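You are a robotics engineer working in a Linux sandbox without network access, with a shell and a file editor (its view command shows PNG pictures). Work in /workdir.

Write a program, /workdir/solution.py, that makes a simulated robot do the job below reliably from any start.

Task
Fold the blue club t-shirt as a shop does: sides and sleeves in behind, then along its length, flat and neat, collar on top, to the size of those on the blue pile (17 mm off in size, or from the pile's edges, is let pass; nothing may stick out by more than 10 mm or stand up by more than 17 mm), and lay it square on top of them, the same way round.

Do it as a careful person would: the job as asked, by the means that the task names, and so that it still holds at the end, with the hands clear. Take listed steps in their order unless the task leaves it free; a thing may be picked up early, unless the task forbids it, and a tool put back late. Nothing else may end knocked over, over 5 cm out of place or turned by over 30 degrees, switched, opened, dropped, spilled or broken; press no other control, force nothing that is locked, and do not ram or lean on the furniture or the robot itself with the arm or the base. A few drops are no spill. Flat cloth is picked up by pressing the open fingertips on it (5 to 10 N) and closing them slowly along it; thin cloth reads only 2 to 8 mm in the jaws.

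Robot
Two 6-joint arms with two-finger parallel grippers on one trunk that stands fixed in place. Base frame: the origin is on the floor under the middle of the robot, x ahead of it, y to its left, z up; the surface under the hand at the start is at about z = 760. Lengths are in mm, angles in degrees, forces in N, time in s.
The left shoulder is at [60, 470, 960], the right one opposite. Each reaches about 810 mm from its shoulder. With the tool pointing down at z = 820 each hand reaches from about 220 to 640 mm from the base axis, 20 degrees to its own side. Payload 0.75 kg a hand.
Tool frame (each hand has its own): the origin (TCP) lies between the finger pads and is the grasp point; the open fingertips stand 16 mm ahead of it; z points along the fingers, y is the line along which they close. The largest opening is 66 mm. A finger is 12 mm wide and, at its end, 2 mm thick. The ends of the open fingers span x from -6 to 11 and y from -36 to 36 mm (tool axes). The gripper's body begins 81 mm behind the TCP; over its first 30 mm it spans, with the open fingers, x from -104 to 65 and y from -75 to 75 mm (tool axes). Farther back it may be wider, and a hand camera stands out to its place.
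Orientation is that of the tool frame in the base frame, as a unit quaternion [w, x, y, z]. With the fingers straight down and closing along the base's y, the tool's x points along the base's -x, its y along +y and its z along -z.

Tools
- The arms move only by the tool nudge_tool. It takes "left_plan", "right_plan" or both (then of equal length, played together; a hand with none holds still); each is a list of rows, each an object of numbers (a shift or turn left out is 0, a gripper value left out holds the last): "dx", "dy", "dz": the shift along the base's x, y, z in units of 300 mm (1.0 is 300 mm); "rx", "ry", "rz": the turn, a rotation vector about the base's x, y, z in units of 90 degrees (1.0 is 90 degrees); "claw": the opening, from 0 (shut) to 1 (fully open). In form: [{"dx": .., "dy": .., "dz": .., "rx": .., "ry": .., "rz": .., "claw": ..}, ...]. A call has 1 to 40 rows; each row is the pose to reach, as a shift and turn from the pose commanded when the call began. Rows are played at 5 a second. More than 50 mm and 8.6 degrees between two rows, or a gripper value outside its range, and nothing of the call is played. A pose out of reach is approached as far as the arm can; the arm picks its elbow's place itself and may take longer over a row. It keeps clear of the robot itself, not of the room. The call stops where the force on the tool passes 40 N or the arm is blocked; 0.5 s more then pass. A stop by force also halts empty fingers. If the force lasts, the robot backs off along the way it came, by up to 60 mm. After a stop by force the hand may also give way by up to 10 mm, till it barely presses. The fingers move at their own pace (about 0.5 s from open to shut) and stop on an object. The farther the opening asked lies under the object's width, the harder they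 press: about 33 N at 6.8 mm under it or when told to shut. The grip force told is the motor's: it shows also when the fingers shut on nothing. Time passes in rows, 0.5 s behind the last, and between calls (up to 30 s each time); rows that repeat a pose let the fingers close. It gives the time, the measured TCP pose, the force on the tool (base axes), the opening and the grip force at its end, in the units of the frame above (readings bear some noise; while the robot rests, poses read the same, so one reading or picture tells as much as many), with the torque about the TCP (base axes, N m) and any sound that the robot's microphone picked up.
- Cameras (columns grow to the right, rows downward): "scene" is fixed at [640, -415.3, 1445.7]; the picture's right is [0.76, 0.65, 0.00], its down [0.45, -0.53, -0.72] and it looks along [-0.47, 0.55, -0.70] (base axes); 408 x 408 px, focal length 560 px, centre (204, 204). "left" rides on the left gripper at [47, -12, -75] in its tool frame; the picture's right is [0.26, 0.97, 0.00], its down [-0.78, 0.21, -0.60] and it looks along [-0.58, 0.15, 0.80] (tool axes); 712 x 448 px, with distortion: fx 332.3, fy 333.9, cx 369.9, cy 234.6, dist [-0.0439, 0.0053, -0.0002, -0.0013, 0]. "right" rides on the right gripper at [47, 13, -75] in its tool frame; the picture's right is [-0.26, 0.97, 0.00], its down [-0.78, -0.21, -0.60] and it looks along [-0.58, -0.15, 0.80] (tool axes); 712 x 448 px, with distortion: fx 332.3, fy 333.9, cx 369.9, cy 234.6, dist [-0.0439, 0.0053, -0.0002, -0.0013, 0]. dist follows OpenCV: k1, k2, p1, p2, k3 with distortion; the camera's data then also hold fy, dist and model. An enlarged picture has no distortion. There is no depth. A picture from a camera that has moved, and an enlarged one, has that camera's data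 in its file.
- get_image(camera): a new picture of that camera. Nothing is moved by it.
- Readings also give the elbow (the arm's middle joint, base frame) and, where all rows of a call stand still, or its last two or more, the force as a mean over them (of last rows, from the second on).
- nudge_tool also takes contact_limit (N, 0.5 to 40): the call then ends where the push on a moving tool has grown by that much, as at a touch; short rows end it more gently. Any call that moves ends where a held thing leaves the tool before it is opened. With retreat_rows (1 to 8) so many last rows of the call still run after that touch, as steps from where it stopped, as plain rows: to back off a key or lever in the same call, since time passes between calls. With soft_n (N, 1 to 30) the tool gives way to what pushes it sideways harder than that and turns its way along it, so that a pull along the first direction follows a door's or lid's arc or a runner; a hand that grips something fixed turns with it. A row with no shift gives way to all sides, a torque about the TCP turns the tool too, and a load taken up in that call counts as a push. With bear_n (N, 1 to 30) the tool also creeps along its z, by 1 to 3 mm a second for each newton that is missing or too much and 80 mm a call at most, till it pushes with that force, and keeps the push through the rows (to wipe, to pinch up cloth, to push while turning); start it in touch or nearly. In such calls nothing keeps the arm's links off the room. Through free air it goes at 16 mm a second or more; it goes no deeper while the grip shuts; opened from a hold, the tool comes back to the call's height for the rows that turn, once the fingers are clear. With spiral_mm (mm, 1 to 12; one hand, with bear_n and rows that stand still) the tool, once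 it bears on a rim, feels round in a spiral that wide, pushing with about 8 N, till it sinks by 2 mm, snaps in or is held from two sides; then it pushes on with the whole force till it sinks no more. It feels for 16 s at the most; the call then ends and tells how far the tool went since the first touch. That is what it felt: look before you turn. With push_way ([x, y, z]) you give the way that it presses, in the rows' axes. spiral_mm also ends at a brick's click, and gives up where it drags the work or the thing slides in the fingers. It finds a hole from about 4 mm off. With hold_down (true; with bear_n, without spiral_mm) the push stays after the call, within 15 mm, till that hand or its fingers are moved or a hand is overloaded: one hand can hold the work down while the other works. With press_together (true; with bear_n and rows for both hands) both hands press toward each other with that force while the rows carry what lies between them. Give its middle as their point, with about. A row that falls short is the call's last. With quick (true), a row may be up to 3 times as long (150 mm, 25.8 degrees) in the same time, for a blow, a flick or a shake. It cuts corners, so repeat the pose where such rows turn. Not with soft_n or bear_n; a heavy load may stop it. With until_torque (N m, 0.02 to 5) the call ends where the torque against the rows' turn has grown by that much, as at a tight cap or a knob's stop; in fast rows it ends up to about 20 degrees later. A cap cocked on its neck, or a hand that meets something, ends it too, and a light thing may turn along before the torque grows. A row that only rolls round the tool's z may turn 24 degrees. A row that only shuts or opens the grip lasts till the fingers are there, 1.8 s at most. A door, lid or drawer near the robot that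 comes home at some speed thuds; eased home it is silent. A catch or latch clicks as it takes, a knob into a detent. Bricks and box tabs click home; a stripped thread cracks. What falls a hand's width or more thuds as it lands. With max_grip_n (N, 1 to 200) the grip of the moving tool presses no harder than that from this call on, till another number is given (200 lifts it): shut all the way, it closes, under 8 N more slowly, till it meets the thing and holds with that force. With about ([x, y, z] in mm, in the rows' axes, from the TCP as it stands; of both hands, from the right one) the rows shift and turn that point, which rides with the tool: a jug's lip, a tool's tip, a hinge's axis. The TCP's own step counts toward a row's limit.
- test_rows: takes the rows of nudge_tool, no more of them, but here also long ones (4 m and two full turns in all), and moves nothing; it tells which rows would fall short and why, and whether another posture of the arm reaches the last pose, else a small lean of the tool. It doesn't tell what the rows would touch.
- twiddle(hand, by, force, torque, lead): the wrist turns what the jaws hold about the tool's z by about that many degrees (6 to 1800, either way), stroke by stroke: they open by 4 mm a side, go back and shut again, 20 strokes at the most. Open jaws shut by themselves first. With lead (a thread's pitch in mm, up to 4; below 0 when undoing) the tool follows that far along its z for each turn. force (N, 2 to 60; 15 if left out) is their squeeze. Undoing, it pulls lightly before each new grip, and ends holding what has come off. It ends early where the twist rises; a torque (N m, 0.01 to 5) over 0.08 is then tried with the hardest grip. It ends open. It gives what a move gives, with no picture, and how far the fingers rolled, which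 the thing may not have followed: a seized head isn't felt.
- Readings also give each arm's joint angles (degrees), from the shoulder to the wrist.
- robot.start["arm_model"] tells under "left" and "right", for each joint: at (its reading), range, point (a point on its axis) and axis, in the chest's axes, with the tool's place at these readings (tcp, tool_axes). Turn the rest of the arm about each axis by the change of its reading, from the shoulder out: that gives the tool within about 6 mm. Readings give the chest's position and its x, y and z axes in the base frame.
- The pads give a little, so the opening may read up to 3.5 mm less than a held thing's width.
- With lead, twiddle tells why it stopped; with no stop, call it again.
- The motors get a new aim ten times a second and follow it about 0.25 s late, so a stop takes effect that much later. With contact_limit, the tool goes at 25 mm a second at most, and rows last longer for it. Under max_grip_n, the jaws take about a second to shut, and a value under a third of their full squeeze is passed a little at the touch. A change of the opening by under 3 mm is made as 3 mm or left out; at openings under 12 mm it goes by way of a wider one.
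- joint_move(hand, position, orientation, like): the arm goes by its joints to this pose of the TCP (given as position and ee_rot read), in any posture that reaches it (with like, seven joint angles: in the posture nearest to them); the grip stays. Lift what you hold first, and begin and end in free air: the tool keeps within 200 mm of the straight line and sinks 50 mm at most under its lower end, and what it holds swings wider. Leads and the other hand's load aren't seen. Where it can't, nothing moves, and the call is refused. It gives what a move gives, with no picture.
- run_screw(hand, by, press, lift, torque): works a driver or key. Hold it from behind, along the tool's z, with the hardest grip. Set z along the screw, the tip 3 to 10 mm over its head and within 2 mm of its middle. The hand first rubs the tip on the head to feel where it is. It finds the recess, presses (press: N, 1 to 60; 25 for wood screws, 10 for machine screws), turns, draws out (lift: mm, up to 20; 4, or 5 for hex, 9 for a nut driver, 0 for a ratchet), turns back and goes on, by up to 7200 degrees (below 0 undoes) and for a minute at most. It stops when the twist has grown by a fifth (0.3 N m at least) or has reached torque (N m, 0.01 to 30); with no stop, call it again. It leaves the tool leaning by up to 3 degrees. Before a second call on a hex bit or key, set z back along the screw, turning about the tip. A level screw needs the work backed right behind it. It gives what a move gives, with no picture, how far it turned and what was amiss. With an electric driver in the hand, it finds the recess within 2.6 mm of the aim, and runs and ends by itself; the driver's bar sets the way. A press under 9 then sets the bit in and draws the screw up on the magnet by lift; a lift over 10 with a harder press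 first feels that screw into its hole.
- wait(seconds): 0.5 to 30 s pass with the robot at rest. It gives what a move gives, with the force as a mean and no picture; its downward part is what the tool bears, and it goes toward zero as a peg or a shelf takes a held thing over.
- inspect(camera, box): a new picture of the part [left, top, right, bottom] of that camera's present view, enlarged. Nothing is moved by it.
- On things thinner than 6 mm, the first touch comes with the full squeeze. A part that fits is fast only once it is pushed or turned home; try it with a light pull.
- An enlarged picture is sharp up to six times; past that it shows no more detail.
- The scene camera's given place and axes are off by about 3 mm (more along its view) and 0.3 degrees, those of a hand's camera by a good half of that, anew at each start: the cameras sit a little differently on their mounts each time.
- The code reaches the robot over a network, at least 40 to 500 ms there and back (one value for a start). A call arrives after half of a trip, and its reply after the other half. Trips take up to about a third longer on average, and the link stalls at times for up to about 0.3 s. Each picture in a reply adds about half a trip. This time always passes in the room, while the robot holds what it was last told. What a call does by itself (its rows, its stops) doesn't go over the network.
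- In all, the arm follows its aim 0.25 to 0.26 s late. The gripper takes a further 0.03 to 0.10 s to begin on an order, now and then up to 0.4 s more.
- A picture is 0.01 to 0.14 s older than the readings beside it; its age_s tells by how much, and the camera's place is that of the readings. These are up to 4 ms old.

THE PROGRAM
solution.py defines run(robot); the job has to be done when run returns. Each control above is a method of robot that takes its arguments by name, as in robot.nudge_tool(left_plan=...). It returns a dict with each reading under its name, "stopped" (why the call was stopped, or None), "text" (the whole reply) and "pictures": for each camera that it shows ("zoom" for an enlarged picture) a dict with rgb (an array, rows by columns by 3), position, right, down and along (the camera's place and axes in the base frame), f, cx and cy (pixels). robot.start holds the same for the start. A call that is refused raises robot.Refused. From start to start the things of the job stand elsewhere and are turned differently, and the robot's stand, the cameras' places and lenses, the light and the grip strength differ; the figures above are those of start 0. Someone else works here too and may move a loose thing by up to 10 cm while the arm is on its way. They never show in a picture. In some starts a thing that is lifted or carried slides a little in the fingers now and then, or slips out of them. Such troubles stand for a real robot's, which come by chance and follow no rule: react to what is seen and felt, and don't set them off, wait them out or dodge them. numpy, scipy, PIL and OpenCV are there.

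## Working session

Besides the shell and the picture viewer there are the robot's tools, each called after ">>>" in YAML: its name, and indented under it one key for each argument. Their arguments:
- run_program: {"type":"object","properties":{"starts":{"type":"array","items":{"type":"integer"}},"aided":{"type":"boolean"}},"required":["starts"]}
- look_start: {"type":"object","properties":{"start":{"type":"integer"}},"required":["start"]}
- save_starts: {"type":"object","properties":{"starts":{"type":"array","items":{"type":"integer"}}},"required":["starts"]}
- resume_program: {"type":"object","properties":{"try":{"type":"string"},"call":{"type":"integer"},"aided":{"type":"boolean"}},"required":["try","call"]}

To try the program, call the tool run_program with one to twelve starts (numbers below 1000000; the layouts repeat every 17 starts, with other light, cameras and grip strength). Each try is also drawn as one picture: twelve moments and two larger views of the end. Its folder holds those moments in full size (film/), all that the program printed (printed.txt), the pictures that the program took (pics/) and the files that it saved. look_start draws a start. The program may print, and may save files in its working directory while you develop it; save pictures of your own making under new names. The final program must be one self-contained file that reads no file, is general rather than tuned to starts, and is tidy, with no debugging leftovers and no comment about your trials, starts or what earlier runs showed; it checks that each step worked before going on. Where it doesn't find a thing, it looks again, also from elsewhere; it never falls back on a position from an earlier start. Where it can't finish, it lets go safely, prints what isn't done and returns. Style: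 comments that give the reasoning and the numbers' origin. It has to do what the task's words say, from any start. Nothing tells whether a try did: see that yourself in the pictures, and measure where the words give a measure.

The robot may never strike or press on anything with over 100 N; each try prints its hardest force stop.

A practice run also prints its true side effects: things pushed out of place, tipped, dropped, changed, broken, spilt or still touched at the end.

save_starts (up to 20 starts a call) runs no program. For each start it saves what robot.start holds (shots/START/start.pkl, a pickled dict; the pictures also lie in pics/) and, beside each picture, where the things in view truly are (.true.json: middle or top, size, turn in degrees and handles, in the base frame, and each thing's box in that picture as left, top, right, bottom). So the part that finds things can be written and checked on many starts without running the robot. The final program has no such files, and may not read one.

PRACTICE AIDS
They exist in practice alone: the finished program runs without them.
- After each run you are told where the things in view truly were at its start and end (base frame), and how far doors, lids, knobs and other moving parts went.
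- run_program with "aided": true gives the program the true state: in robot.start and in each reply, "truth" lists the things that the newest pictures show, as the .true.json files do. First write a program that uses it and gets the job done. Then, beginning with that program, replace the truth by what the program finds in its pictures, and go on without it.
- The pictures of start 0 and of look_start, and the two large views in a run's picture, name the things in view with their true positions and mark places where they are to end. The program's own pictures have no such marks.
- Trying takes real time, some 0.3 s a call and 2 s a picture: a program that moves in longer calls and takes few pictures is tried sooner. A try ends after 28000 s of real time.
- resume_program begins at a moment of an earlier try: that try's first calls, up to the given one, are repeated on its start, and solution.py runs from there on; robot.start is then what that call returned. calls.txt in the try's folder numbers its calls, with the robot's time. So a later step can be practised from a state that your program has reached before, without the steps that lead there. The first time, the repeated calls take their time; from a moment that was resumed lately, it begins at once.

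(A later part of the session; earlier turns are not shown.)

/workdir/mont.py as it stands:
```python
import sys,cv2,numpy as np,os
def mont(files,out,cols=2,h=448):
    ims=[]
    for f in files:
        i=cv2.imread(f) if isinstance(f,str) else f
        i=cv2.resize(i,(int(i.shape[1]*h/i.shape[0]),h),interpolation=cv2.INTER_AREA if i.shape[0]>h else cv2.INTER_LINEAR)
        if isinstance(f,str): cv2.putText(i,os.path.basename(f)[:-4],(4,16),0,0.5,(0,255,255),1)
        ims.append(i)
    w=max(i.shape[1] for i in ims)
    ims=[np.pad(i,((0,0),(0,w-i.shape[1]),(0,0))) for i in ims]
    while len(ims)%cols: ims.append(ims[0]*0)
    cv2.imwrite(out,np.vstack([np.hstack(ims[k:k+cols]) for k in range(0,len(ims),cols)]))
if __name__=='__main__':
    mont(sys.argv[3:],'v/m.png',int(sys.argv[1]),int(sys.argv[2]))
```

View /workdir/v/a.png

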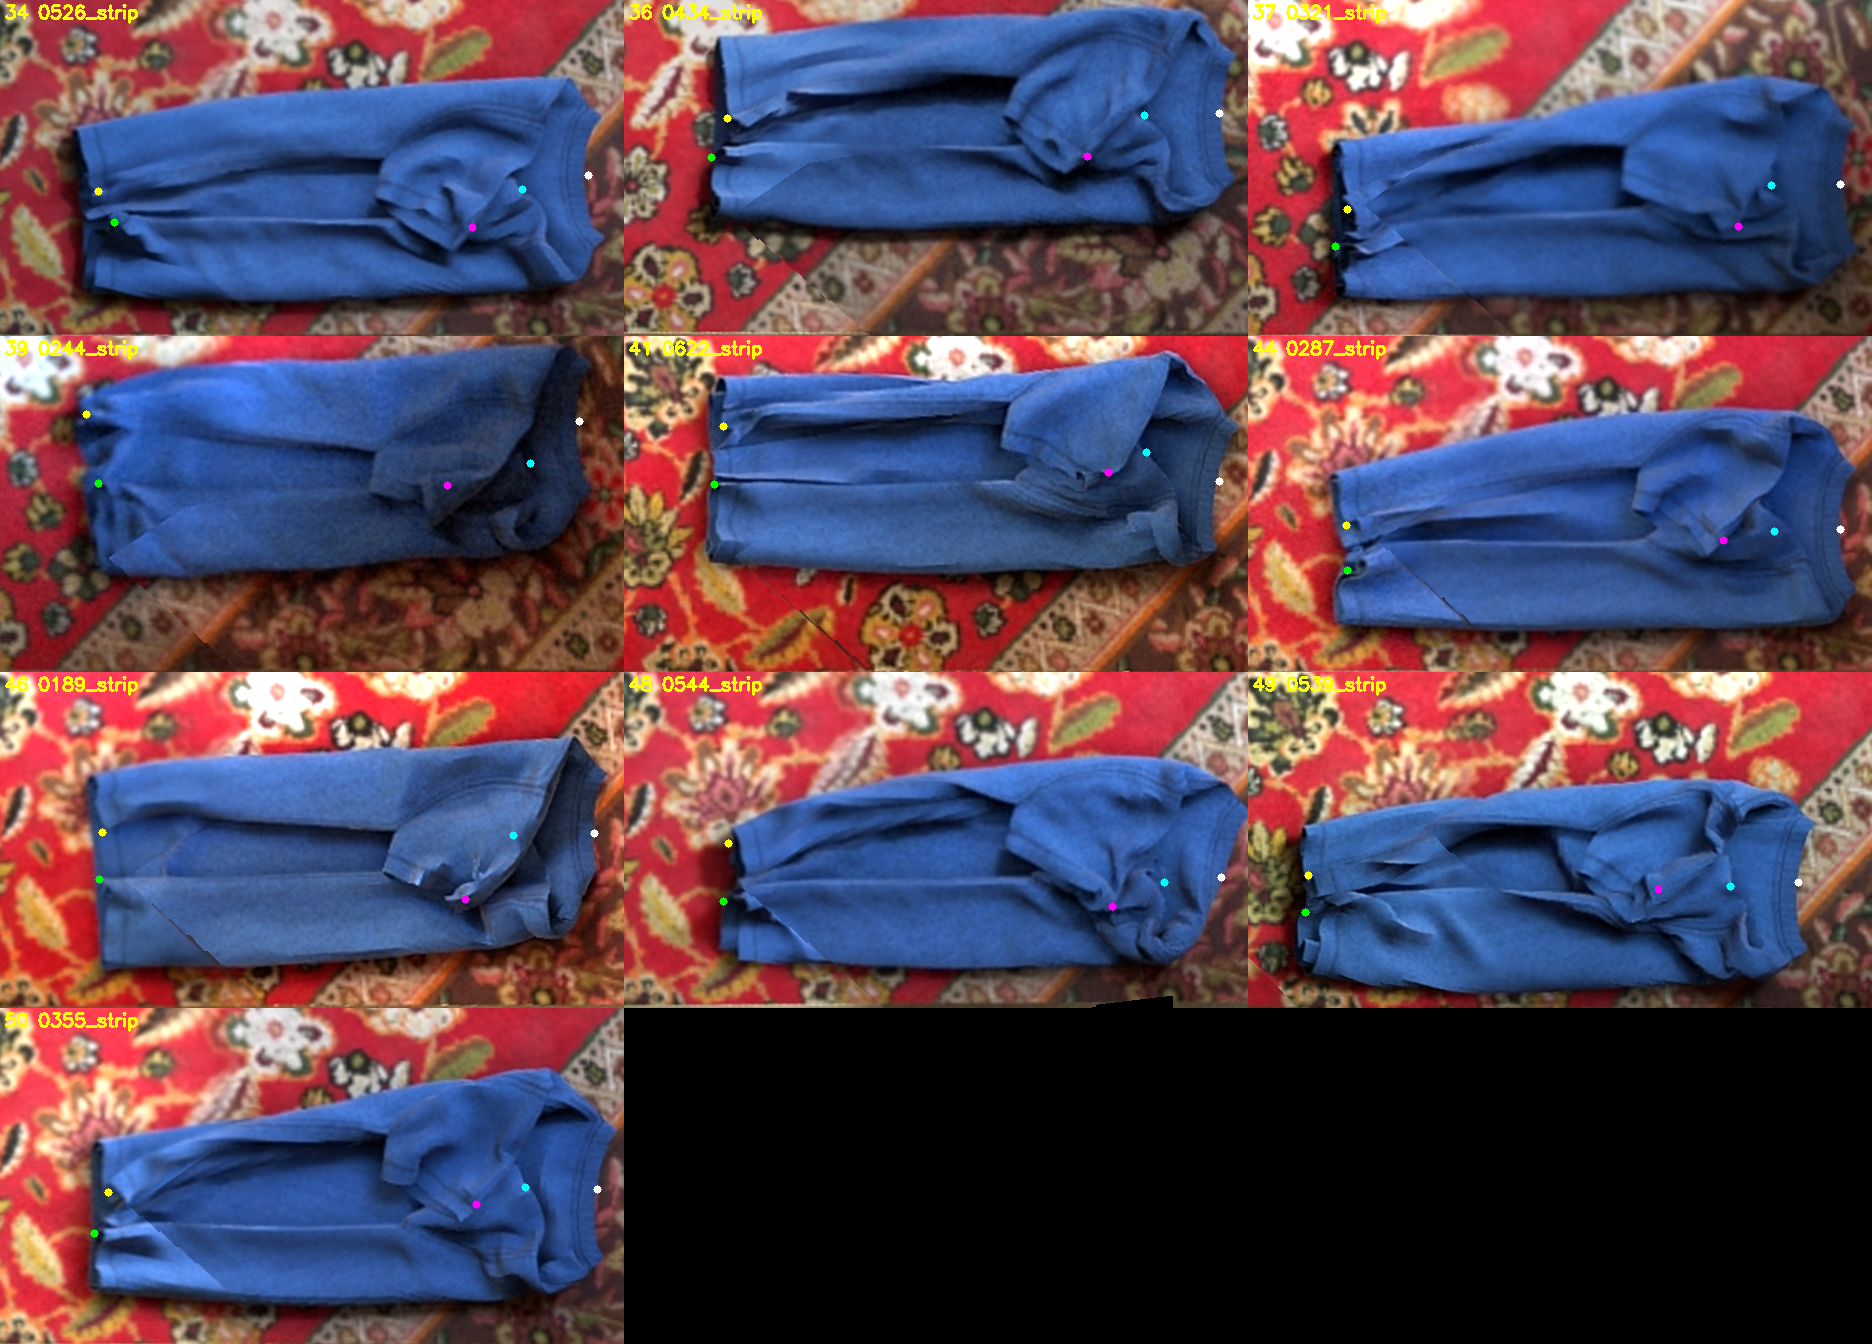

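```bash
cd /workdir && python3 mont.py 3 400 $(for s in 34 36 37 41 46 48 49 50; do ls runs/050_start$s/*_exam.png | head -1; done) runs/050_start48/*_exam.png | tail -1; grep -h -E "^EXAM|_exam corners" runs/050_*/log.txt | cut -c1-260; grep -h "DBG strip\|DBG far" runs/050_*/log.txt | cut -c1-200
```

```text
EXAM 0680_exam the shirt does not cover the pile
0680_exam corners [[-85.0, 81.0], [-99.0, -77.0], [111.0, -76.0], [96.0, 93.0]] own [[65.0, 43.0], [61.0, -57.0], [26.0, 26.0], [67.0, 3.0]] neck [104.9  -5.2] top 43.0
EXAM 0731_exam the shirt does not cover the pile
0731_exam corners [[-85.0, 81.0], [-99.0, -77.0], [111.0, -76.0], [96.0, 93.0]] own [[65.0, 43.0], [61.0, -57.0], [26.0, 26.0], [67.0, 3.0]] neck [104.9  -5.2] top 43.0
EXAM 0594_exam reach [116.  94. 128.  88.] tags [4. 0. 2. 0.] h 52.0 cork [-54.  26.] askew -4.5 far [-22, 26, 42, 0] located [1, 1, 1, 1, 1]
0594_exam corners [[-87.0, 90.0], [-125.0, -70.0], [87.0, -66.0], [111.0, 81.0]] own [[51.0, 22.0], [18.0, -35.0], [-17.0, 32.0], [40.0, 4.0]] neck [104.   27.4] top 51.0
EXAM 0638_exam reach [116.  94. 128.  88.] tags [4. 0. 0. 0.] h 52.0 cork [-54.  25.] askew -3.0 far [-22, 24, 49, 1] located [1, 1, 1, 1, 1]
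0638_exam corners [[-87.0, 90.0], [-125.0, -70.0], [87.0, -66.0], [111.0, 81.0]] own [[51.0, 22.0], [18.0, -35.0], [-17.0, 32.0], [40.0, 4.0]] neck [104.   27.4] top 51.0
EXAM 0462_exam reach [104.  88. 134. 100.] tags [2. 2. 0. 0.] h 50.0 cork [-68.  10.] askew -7.7 far [38, 58, 54, 31] located [1, 1, 1, 1, 1]
0462_exam corners [[-107.0, -86.0], [90.0, -66.0], [87.0, 90.0], [-98.0, 87.0]] own [[91.0, 52.0], [39.0, -27.0], [8.0, 25.0], [51.0, 6.0]] neck [93.   8.3] top 48.0
EXAM 0504_exam reach [104.  88. 134. 100.] tags [2. 2. 0. 0.] h 50.0 cork [-69.  10.] askew -7.8 far [38, 62, 55, 30] located [1, 1, 1, 1, 1]
0504_exam corners [[-107.0, -86.0], [90.0, -66.0], [87.0, 90.0], [-98.0, 87.0]] own [[91.0, 52.0], [39.0, -27.0], [8.0, 25.0], [51.0, 6.0]] neck [93.   8.3] top 48.0
EXAM 0759_exam reach [106.  92. 126.  98.] tags [0. 0. 0. 0.] h 40.0 cork [-62.  22.] askew 4.7 far [-15, -48, 21, 8] located [1, 1, 1, 1, 1]
0759_exam corners [[-105.0, 89.0], [-117.0, -69.0], [79.0, -80.0], [101.0, 80.0]] own [[50.0, 28.0], [40.0, -70.0], [6.0, 7.0], [39.0, -12.0]] neck [95.4 24. ] top 41.0
EXAM 0795_exam reach [106.  92. 116.  98.] tags [0. 0. 0. 0.] h 46.0 cork [-58.  20.] askew 6.8 far [-15, -55, 4, -2] located [1, 1, 1, 1, 1]
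0795_exam corners [[-103.0, 86.0], [-113.0, -70.0], [81.0, -79.0], [102.0, 80.0]] own [[50.0, 28.0], [41.0, -70.0], [7.0, 7.0], [41.0, -11.0]] neck [96.4 24. ] top 45.0
EXAM 0837_exam reach [106.  92. 116.  98.] tags [0. 0. 0. 0.] h 46.0 cork [-58.  20.] askew 7.0 far [-19, -58, 4, -4] located [1, 1, 1, 1, 1]
0837_exam corners [[-103.0, 86.0], [-113.0, -70.0], [81.0, -79.0], [102.0, 80.0]] own [[50.0, 28.0], [41.0, -70.0], [7.0, 7.0], [41.0, -11.0]] neck [96.4 24. ] top 45.0
EXAM 0340_exam reach [102.  90. 120. 104.] tags [0. 2. 0. 0.] h 48.0 cork [-62.   6.] askew -2.8 far [-28, -28, 29, 28] located [1, 1, 1, 1, 1]
0340_exam corners [[-101.0, 79.0], [-113.0, -84.0], [85.0, -88.0], [79.0, 93.0]] own [[54.0, 12.0], [49.0, -85.0], [9.0, 40.0], [48.0, -6.0]] neck [ 90. -13.] top 46.0
EXAM 0381_exam reach [102.  90. 120. 104.] tags [0. 2. 0. 2.] h 48.0 cork [-62.   5.] askew -1.5 far [-25, -28, 35, 27] located [1, 1, 1, 1, 1]
0381_exam corners [[-101.0, 79.0], [-113.0, -84.0], [85.0, -88.0], [79.0, 93.0]] own [[54.0, 12.0], [49.0, -85.0], [9.0, 40.0], [48.0, -6.0]] neck [ 90. -13.] top 46.0
EXAM 0698_exam reach [104.  94. 130. 116.] tags [0. 2. 0. 0.] h 42.0 cork [-60.  22.] askew -5.4 far [-3, 61, 27, 31] located [1, 1, 1, 1, 1]
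0698_exam corners [[-112.0, 96.0], [-84.0, -100.0], [90.0, -75.0], [108.0, 89.0]] own [[28.0, 14.0], [60.0, -52.0], [36.0, -0.0], [44.0, 8.0]] neck [110.4  32.9] top 43.0
EXAM 0734_exam reach [102.  96. 132. 104.] tags [0. 2. 0. 0.] h 42.0 cork [-62.  24.] askew -3.6 far [1, 70, 21, -24] located [1, 1, 1, 1, 1]
0734_exam corners [[-110.0, 96.0], [-82.0, -101.0], [95.0, -62.0], [110.0, 88.0]] own [[29.0, 14.0], [60.0, -49.0], [37.0, -1.0], [45.0, 8.0]] neck [112.  32.] top 43.0
EXAM 0771_exam reach [114.  94. 116. 106.] tags [0. 0. 0. 0.] h 42.0 cork [-52.  22.] askew -0.5 far [-33, 64, 4, -58] located [1, 1, 1, 1, 1]
0771_exam corners [[-109.0, 98.0], [-83.0, -101.0], [93.0, -63.0], [110.0, 88.0]] own [[27.0, 14.0], [58.0, -49.0], [35.0, -1.0], [43.0, 8.0]] neck [110.8  31.2] top 43.0
EXAM 0707_exam reach [100. 102. 120.  92.] tags [0. 0. 0. 0.] h 48.0 cork [-74.  36.] askew -0.8 far [-1, -11, 6, -39] located [1, 1, 1, 1, 1]
0707_exam corners [[-107.0, 78.0], [-95.0, -92.0], [65.0, -82.0], [80.0, 83.0]] own [[68.0, 27.0], [71.0, -66.0], [-22.0, -5.0], [26.0, -14.0]] neck [77.6 30.1] top 51.0
EXAM 0753_exam reach [100. 100. 120.  92.] tags [0. 0. 0. 0.] h 48.0 cork [-74.  36.] askew -0.8 far [-6, -7, 1, -37] located [1, 1, 1, 1, 1]
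0753_exam corners [[-107.0, 78.0], [-95.0, -92.0], [65.0, -82.0], [80.0, 83.0]] own [[68.0, 27.0], [71.0, -66.0], [-22.0, -5.0], [26.0, -14.0]] neck [77.6 30.1] top 51.0
EXAM 0498_exam reach [ 92.  94. 128.  92.] tags [0. 0. 0. 0.] h 52.0 cork [-60.  19.] askew 10.7 far [-27, -26, 18, -33] located [1, 1, 1, 1, 1]
0498_exam corners [[-99.0, 75.0], [-99.0, -82.0], [83.0, -66.0], [60.0, 88.0]] own [[17.0, 0.0], [29.0, -30.0], [-12.0, -1.0], [-12.0, 23.0]] neck [76.2 36.2] top 53.0
EXAM 0537_exam reach [ 92.  94. 128.  94.] tags [0. 0. 0. 2.] h 52.0 cork [-60.  18.] askew 12.1 far [-28, -25, 20, -32] located [1, 1, 1, 1, 1]
0537_exam corners [[-99.0, 75.0], [-99.0, -82.0], [83.0, -66.0], [60.0, 88.0]] own [[17.0, 0.0], [29.0, -30.0], [-12.0, -1.0], [-12.0, 23.0]] neck [76.2 36.2] top 53.0
DBG far hold [ 11.1 302.4] [146.  230.6] fold [ 96.9 103.2]
DBG strip [398.8 -23.3] 273 widths [146.5 160.5 173.5 177.  176.5 178.5 175.5] hem [ -6.   -4.   -4.5  -7.  -10. ] collar [411.5 417.  427.  417.  413.5 413.  415.  416.  423.  424.5 414. ]
DBG far hold [ 22.  287.5] [149.1 241.4] fold [ 86.5 110.1]
DBG strip [411.9 -31.5] 272 widths [155.5 164.5 175.  176.5 173.5 181.  173.5] hem [-12.   -8.5  -5.   -1.   -1.5] collar [407.  421.5 422.  419.5 415.5 416.5 418.5 422.  428.5 417.  408.5]
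DBG far hold [ 10.3 315.2] [150.1 231.1] fold [ 83.6 110.5]
DBG strip [386.9 -32.4] 275 widths [136.  141.5 147.  162.  168.5 179.5 175.5] hem [-12.  -15.  -11.   -6.5  -6.5] collar [405.  421.  415.5 415.5 414.  414.  417.  420.  425.  415.  405.5]
DBG far hold [ 12.1 286. ] [134.6 234.3] fold [111.4 103.7]
DBG strip [401.2 -19.6] 274 widths [158.  175.5 174.  174.  168.  172.5 163. ] hem [-3.5  3.  -0.5  3.  -0.5] collar [388.5 403.  413.5 416.5 413.  411.  410.5 412.  416.  423.5 419.5]
DBG far hold [ 11.1 300.3] [136.2 235.7] fold [104.6 108.7]
DBG strip [396.9 -31.4] 274 widths [149.5 160.5 171.  171.  173.5 175.5 175.5] hem [-2.5 -2.5 -0.5 -5.5 -6.5] collar [408.5 416.  421.  415.  413.  412.5 414.  418.  422.5 421.5 410.5]
DBG far hold [  9.2 295.4] [144.2 236.4] fold [ 87.9 125.6]
DBG strip [407.5 -23.8] 271 widths [154.  160.  161.5 161.5 163.5 170.5 173.5] hem [-7.5 -2.5  1.   0.5 -2. ] collar [409.  413.5 414.  415.5 417.5 421.  427.5 435.  430.  416.  402.5]
DBG far hold [ 13.3 299.3] [145.2 231. ] fold [ 99.1 114.4]
DBG strip [402.  -28.7] 274 widths [136.  149.5 166.5 175.5 181.5 184.5 176.5] hem [-7.5 -5.5  2.  -3.5  3. ] collar [416.  420.5 414.5 413.  412.5 413.5 420.  426.  420.  414.  400.5]
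DBG far hold [ 13.8 295.2] [137.3 235.4] fold [100.7 112.4]
DBG strip [408.  -32.8] 274 widths [163.5 172.  172.5 171.  169.  169.5 161.5] hem [ 3.5  3.5  4.  -1.5 -8. ] collar [385.5 395.  400.5 409.5 410.  411.  412.  413.5 420.  418.5 409.5]
DBG far hold [ 14.4 304.4] [134.4 247.8] fold [ 80.4 116.8]
DBG strip [392.3 -39.7] 274 widths [119.  140.  159.  168.  171.  172.5 153.5] hem [ 1.  -9.   1.5  1.5 34.5] collar [379.5 389.5 395.  403.5 411.  418.  422.5 433.5 426.  411.5 391. ]
DBG far hold [ 11.2 282. ] [147.  227.3] fold [106.6 123.6]
DBG strip [432.1   6. ] 273 widths [130.  149.5 162.  169.5 169.  172.  160.5] hem [ 2.5 -5.   2.5  2.5  5.5] collar [399.  417.  414.  410.5 411.5 413.5 417.  421.  429.  417.5 391. ]
DBG far hold [ 20.  297.9] [146.3 230.9] fold [ 88.4 109.9]
DBG strip [393.9 -31.6] 275 widths [130.5 144.  156.  168.  180.5 186.  185. ] hem [11.5 -6.5 -0.5 -1.   1. ] collar [407.  415.5 412.  412.  414.5 419.  425.  430.5 431.  420.  406. ]
```

View /workdir/v/m.png

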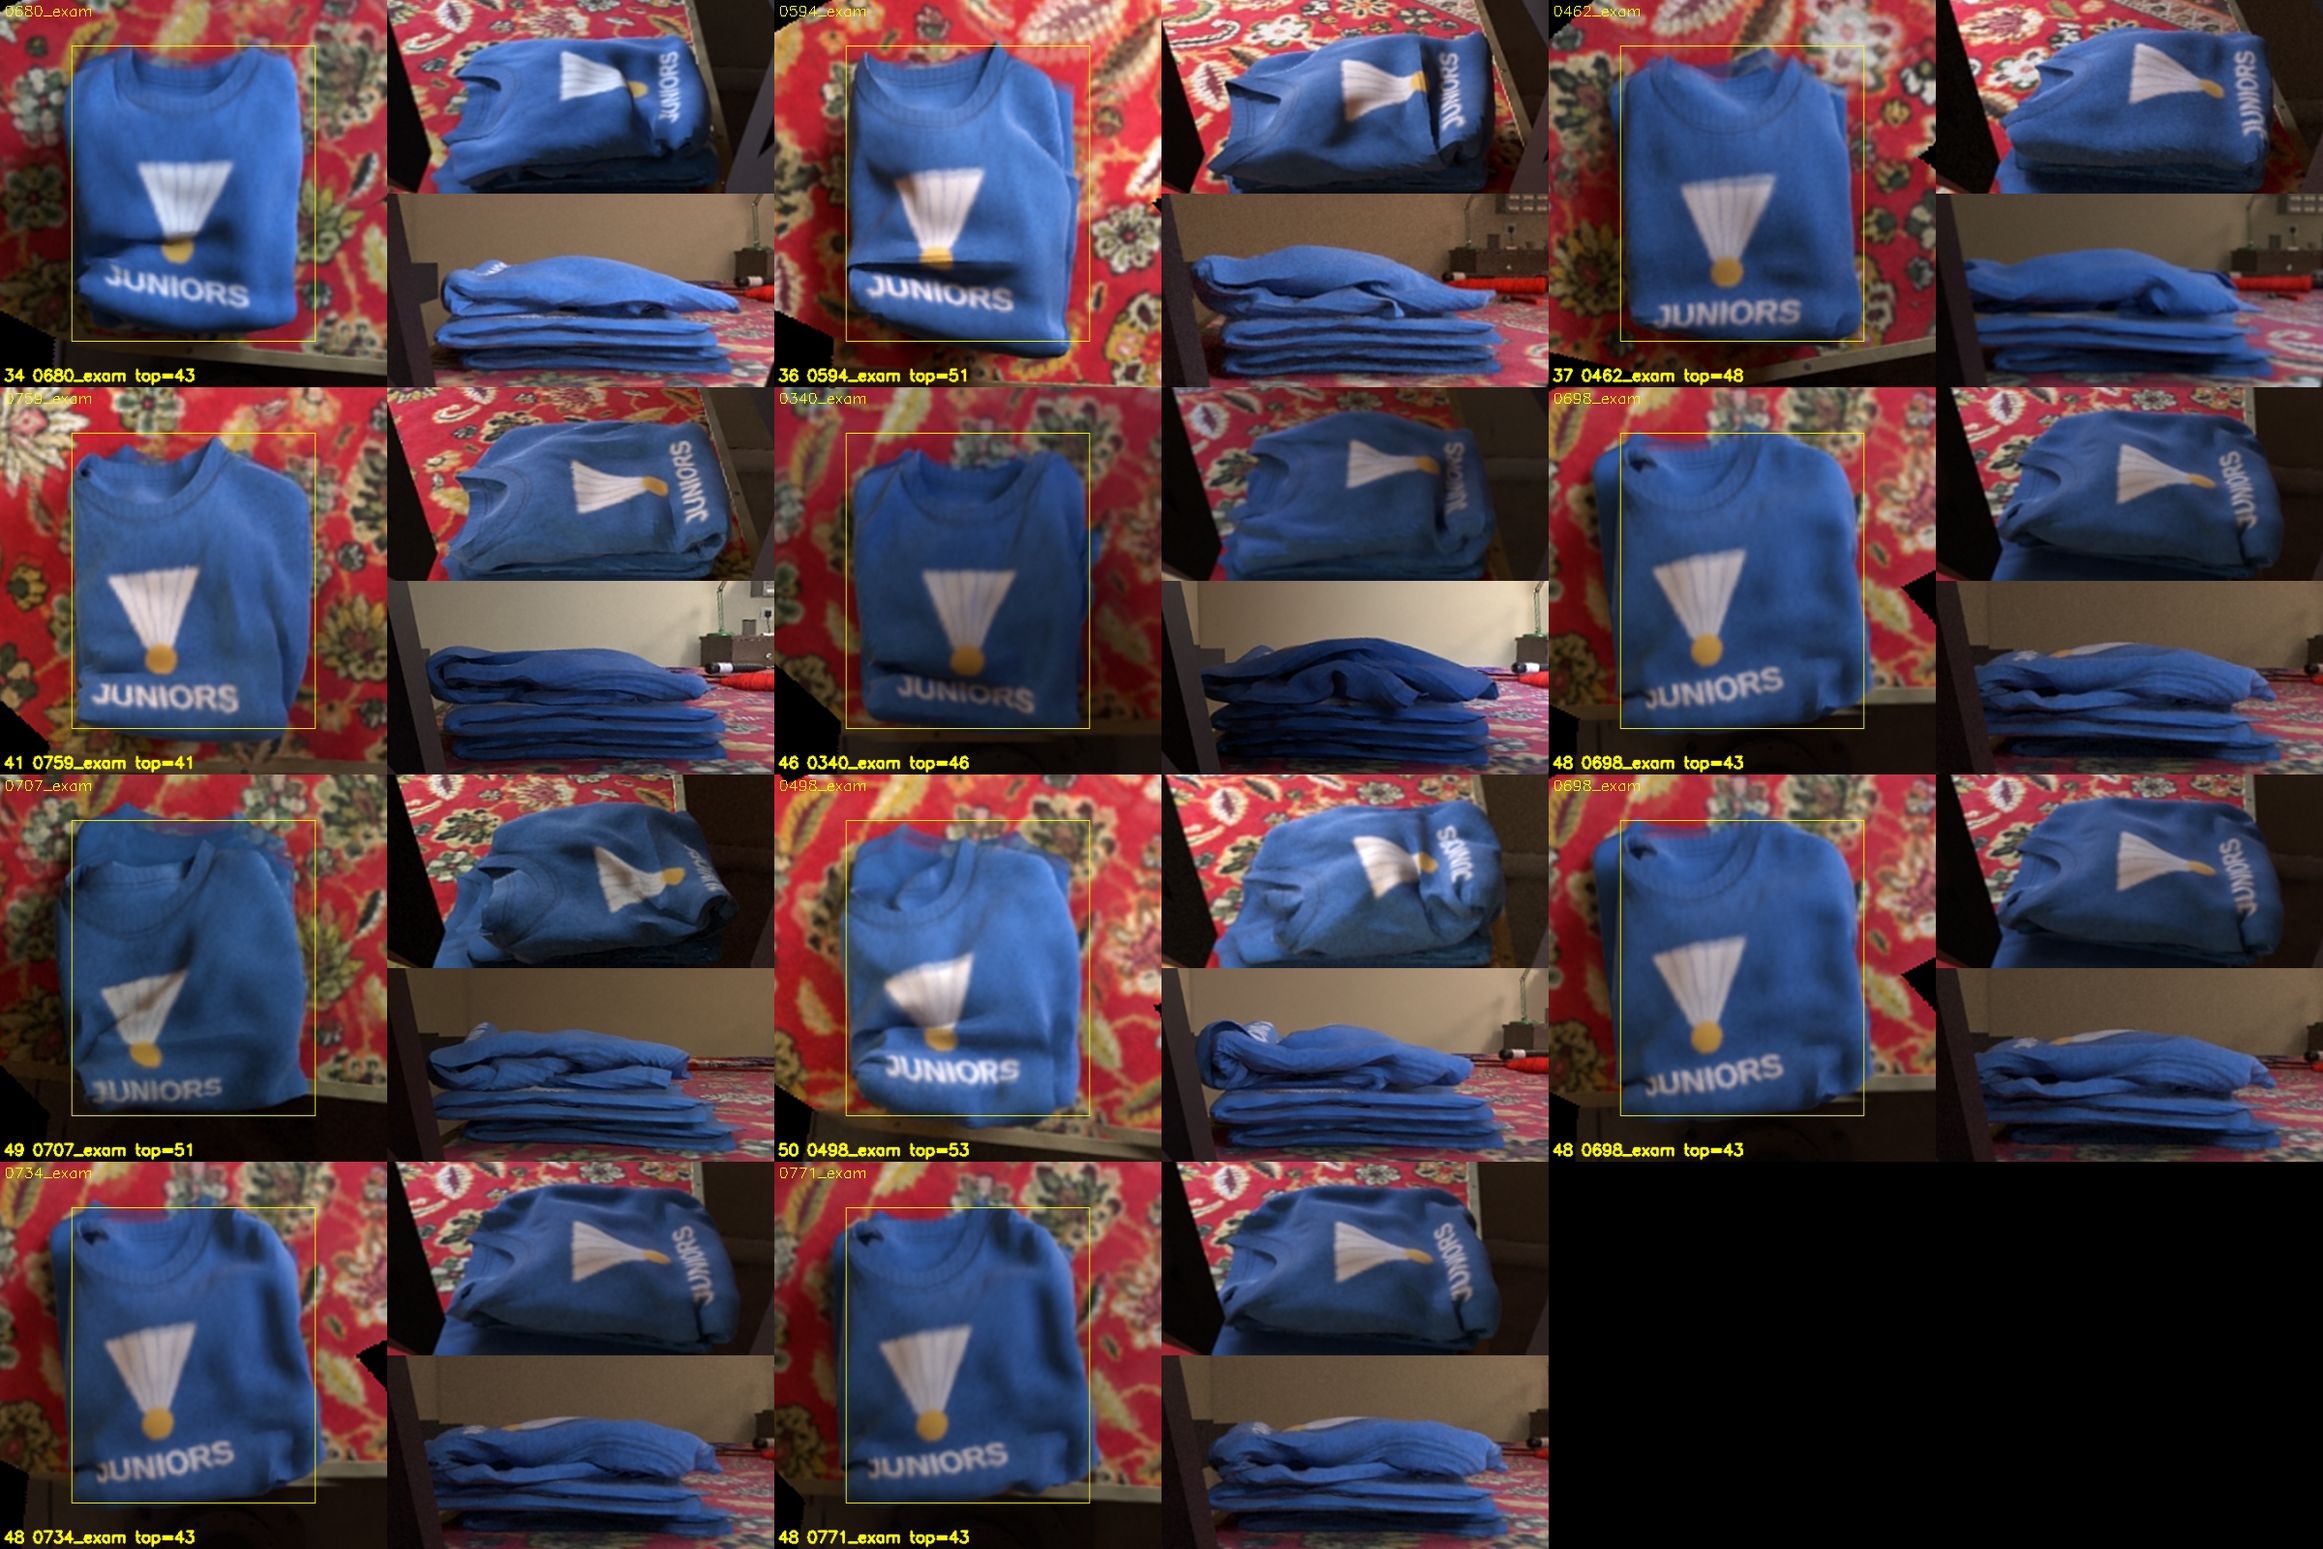

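```bash
cd /workdir && ls; ls old old/* | head -80; python3 mont.py 4 480 $(for s in 34 36 37 41 46 48 49 50; do ls runs/050_start$s/z_*_hang.png runs/050_start$s/z_*_landed.png; done) | tail -1
```

```text
crop.py
exp.py
fake.py
lib0.py
mk.sh
mont.py
o0.py
off.py
old
old_c_arm.py
old_c_arm2.py
old_xlib.py
pics
probe.py
runs
seq.py
shots
solution.py
src
st.sh
start0
t1.py
t10.py
t11.py
t12.py
t13.py
t14.py
t15.py
t16.py
t17.py
t18.py
t19.py
t2.py
t20.py
t21.py
t22.py
t23.py
t24.py
t25.py
t26.py
t27.py
t28.py
t29.py
t3.py
t30.py
t31.py
t32.py
t33.py
t34.py
t35.py
t36.py
t37.py
t38.py
t39.py
t4.py
t40.py
t41.py
t42.py
t43.py
t44.py
t45.py
t46.py
t5.py
t6.py
t7.py
t8.py
t9.py
t_body.py
t_body2.py
t_lag.py
t_map.py
t_reach.py
t_survey.py
v
xlib.py
old/a_head.py
old/b_view.py
old/c_arm.py
old/d_sight.py
old/dbg.py
old/e_cloth.py
old/exp042.py
old/exp_036.py
old/exp_037.py
old/exp_038.py
old/f_fold.py
old/g_pile.py

old:
025
030
031
032
038
040
043
046
046b
048
050
a_head.py
b_view.py
c_arm.py
d_sight.py
dbg.py
e_cloth.py
exp042.py
exp_036.py
exp_037.py
exp_038.py
f_fold.py
g_pile.py

old/025:
a_head.py
b_view.py
c_arm.py
d_sight.py
dbg.py
e_cloth.py
exp.py
f_fold.py
g_pile.py

old/030:
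a_head.py
b_view.py
c_arm.py
d_sight.py
dbg.py
e_cloth.py
exp.py
f_fold.py
g_pile.py
xlib.py

old/031:
a_head.py
b_view.py
c_arm.py
d_sight.py
dbg.py
e_cloth.py
exp.py
f_fold.py
g_pile.py
xlib.py

old/032:
a_head.py
b_view.py
c_arm.py
d_sight.py
dbg.py
e_cloth.py
```

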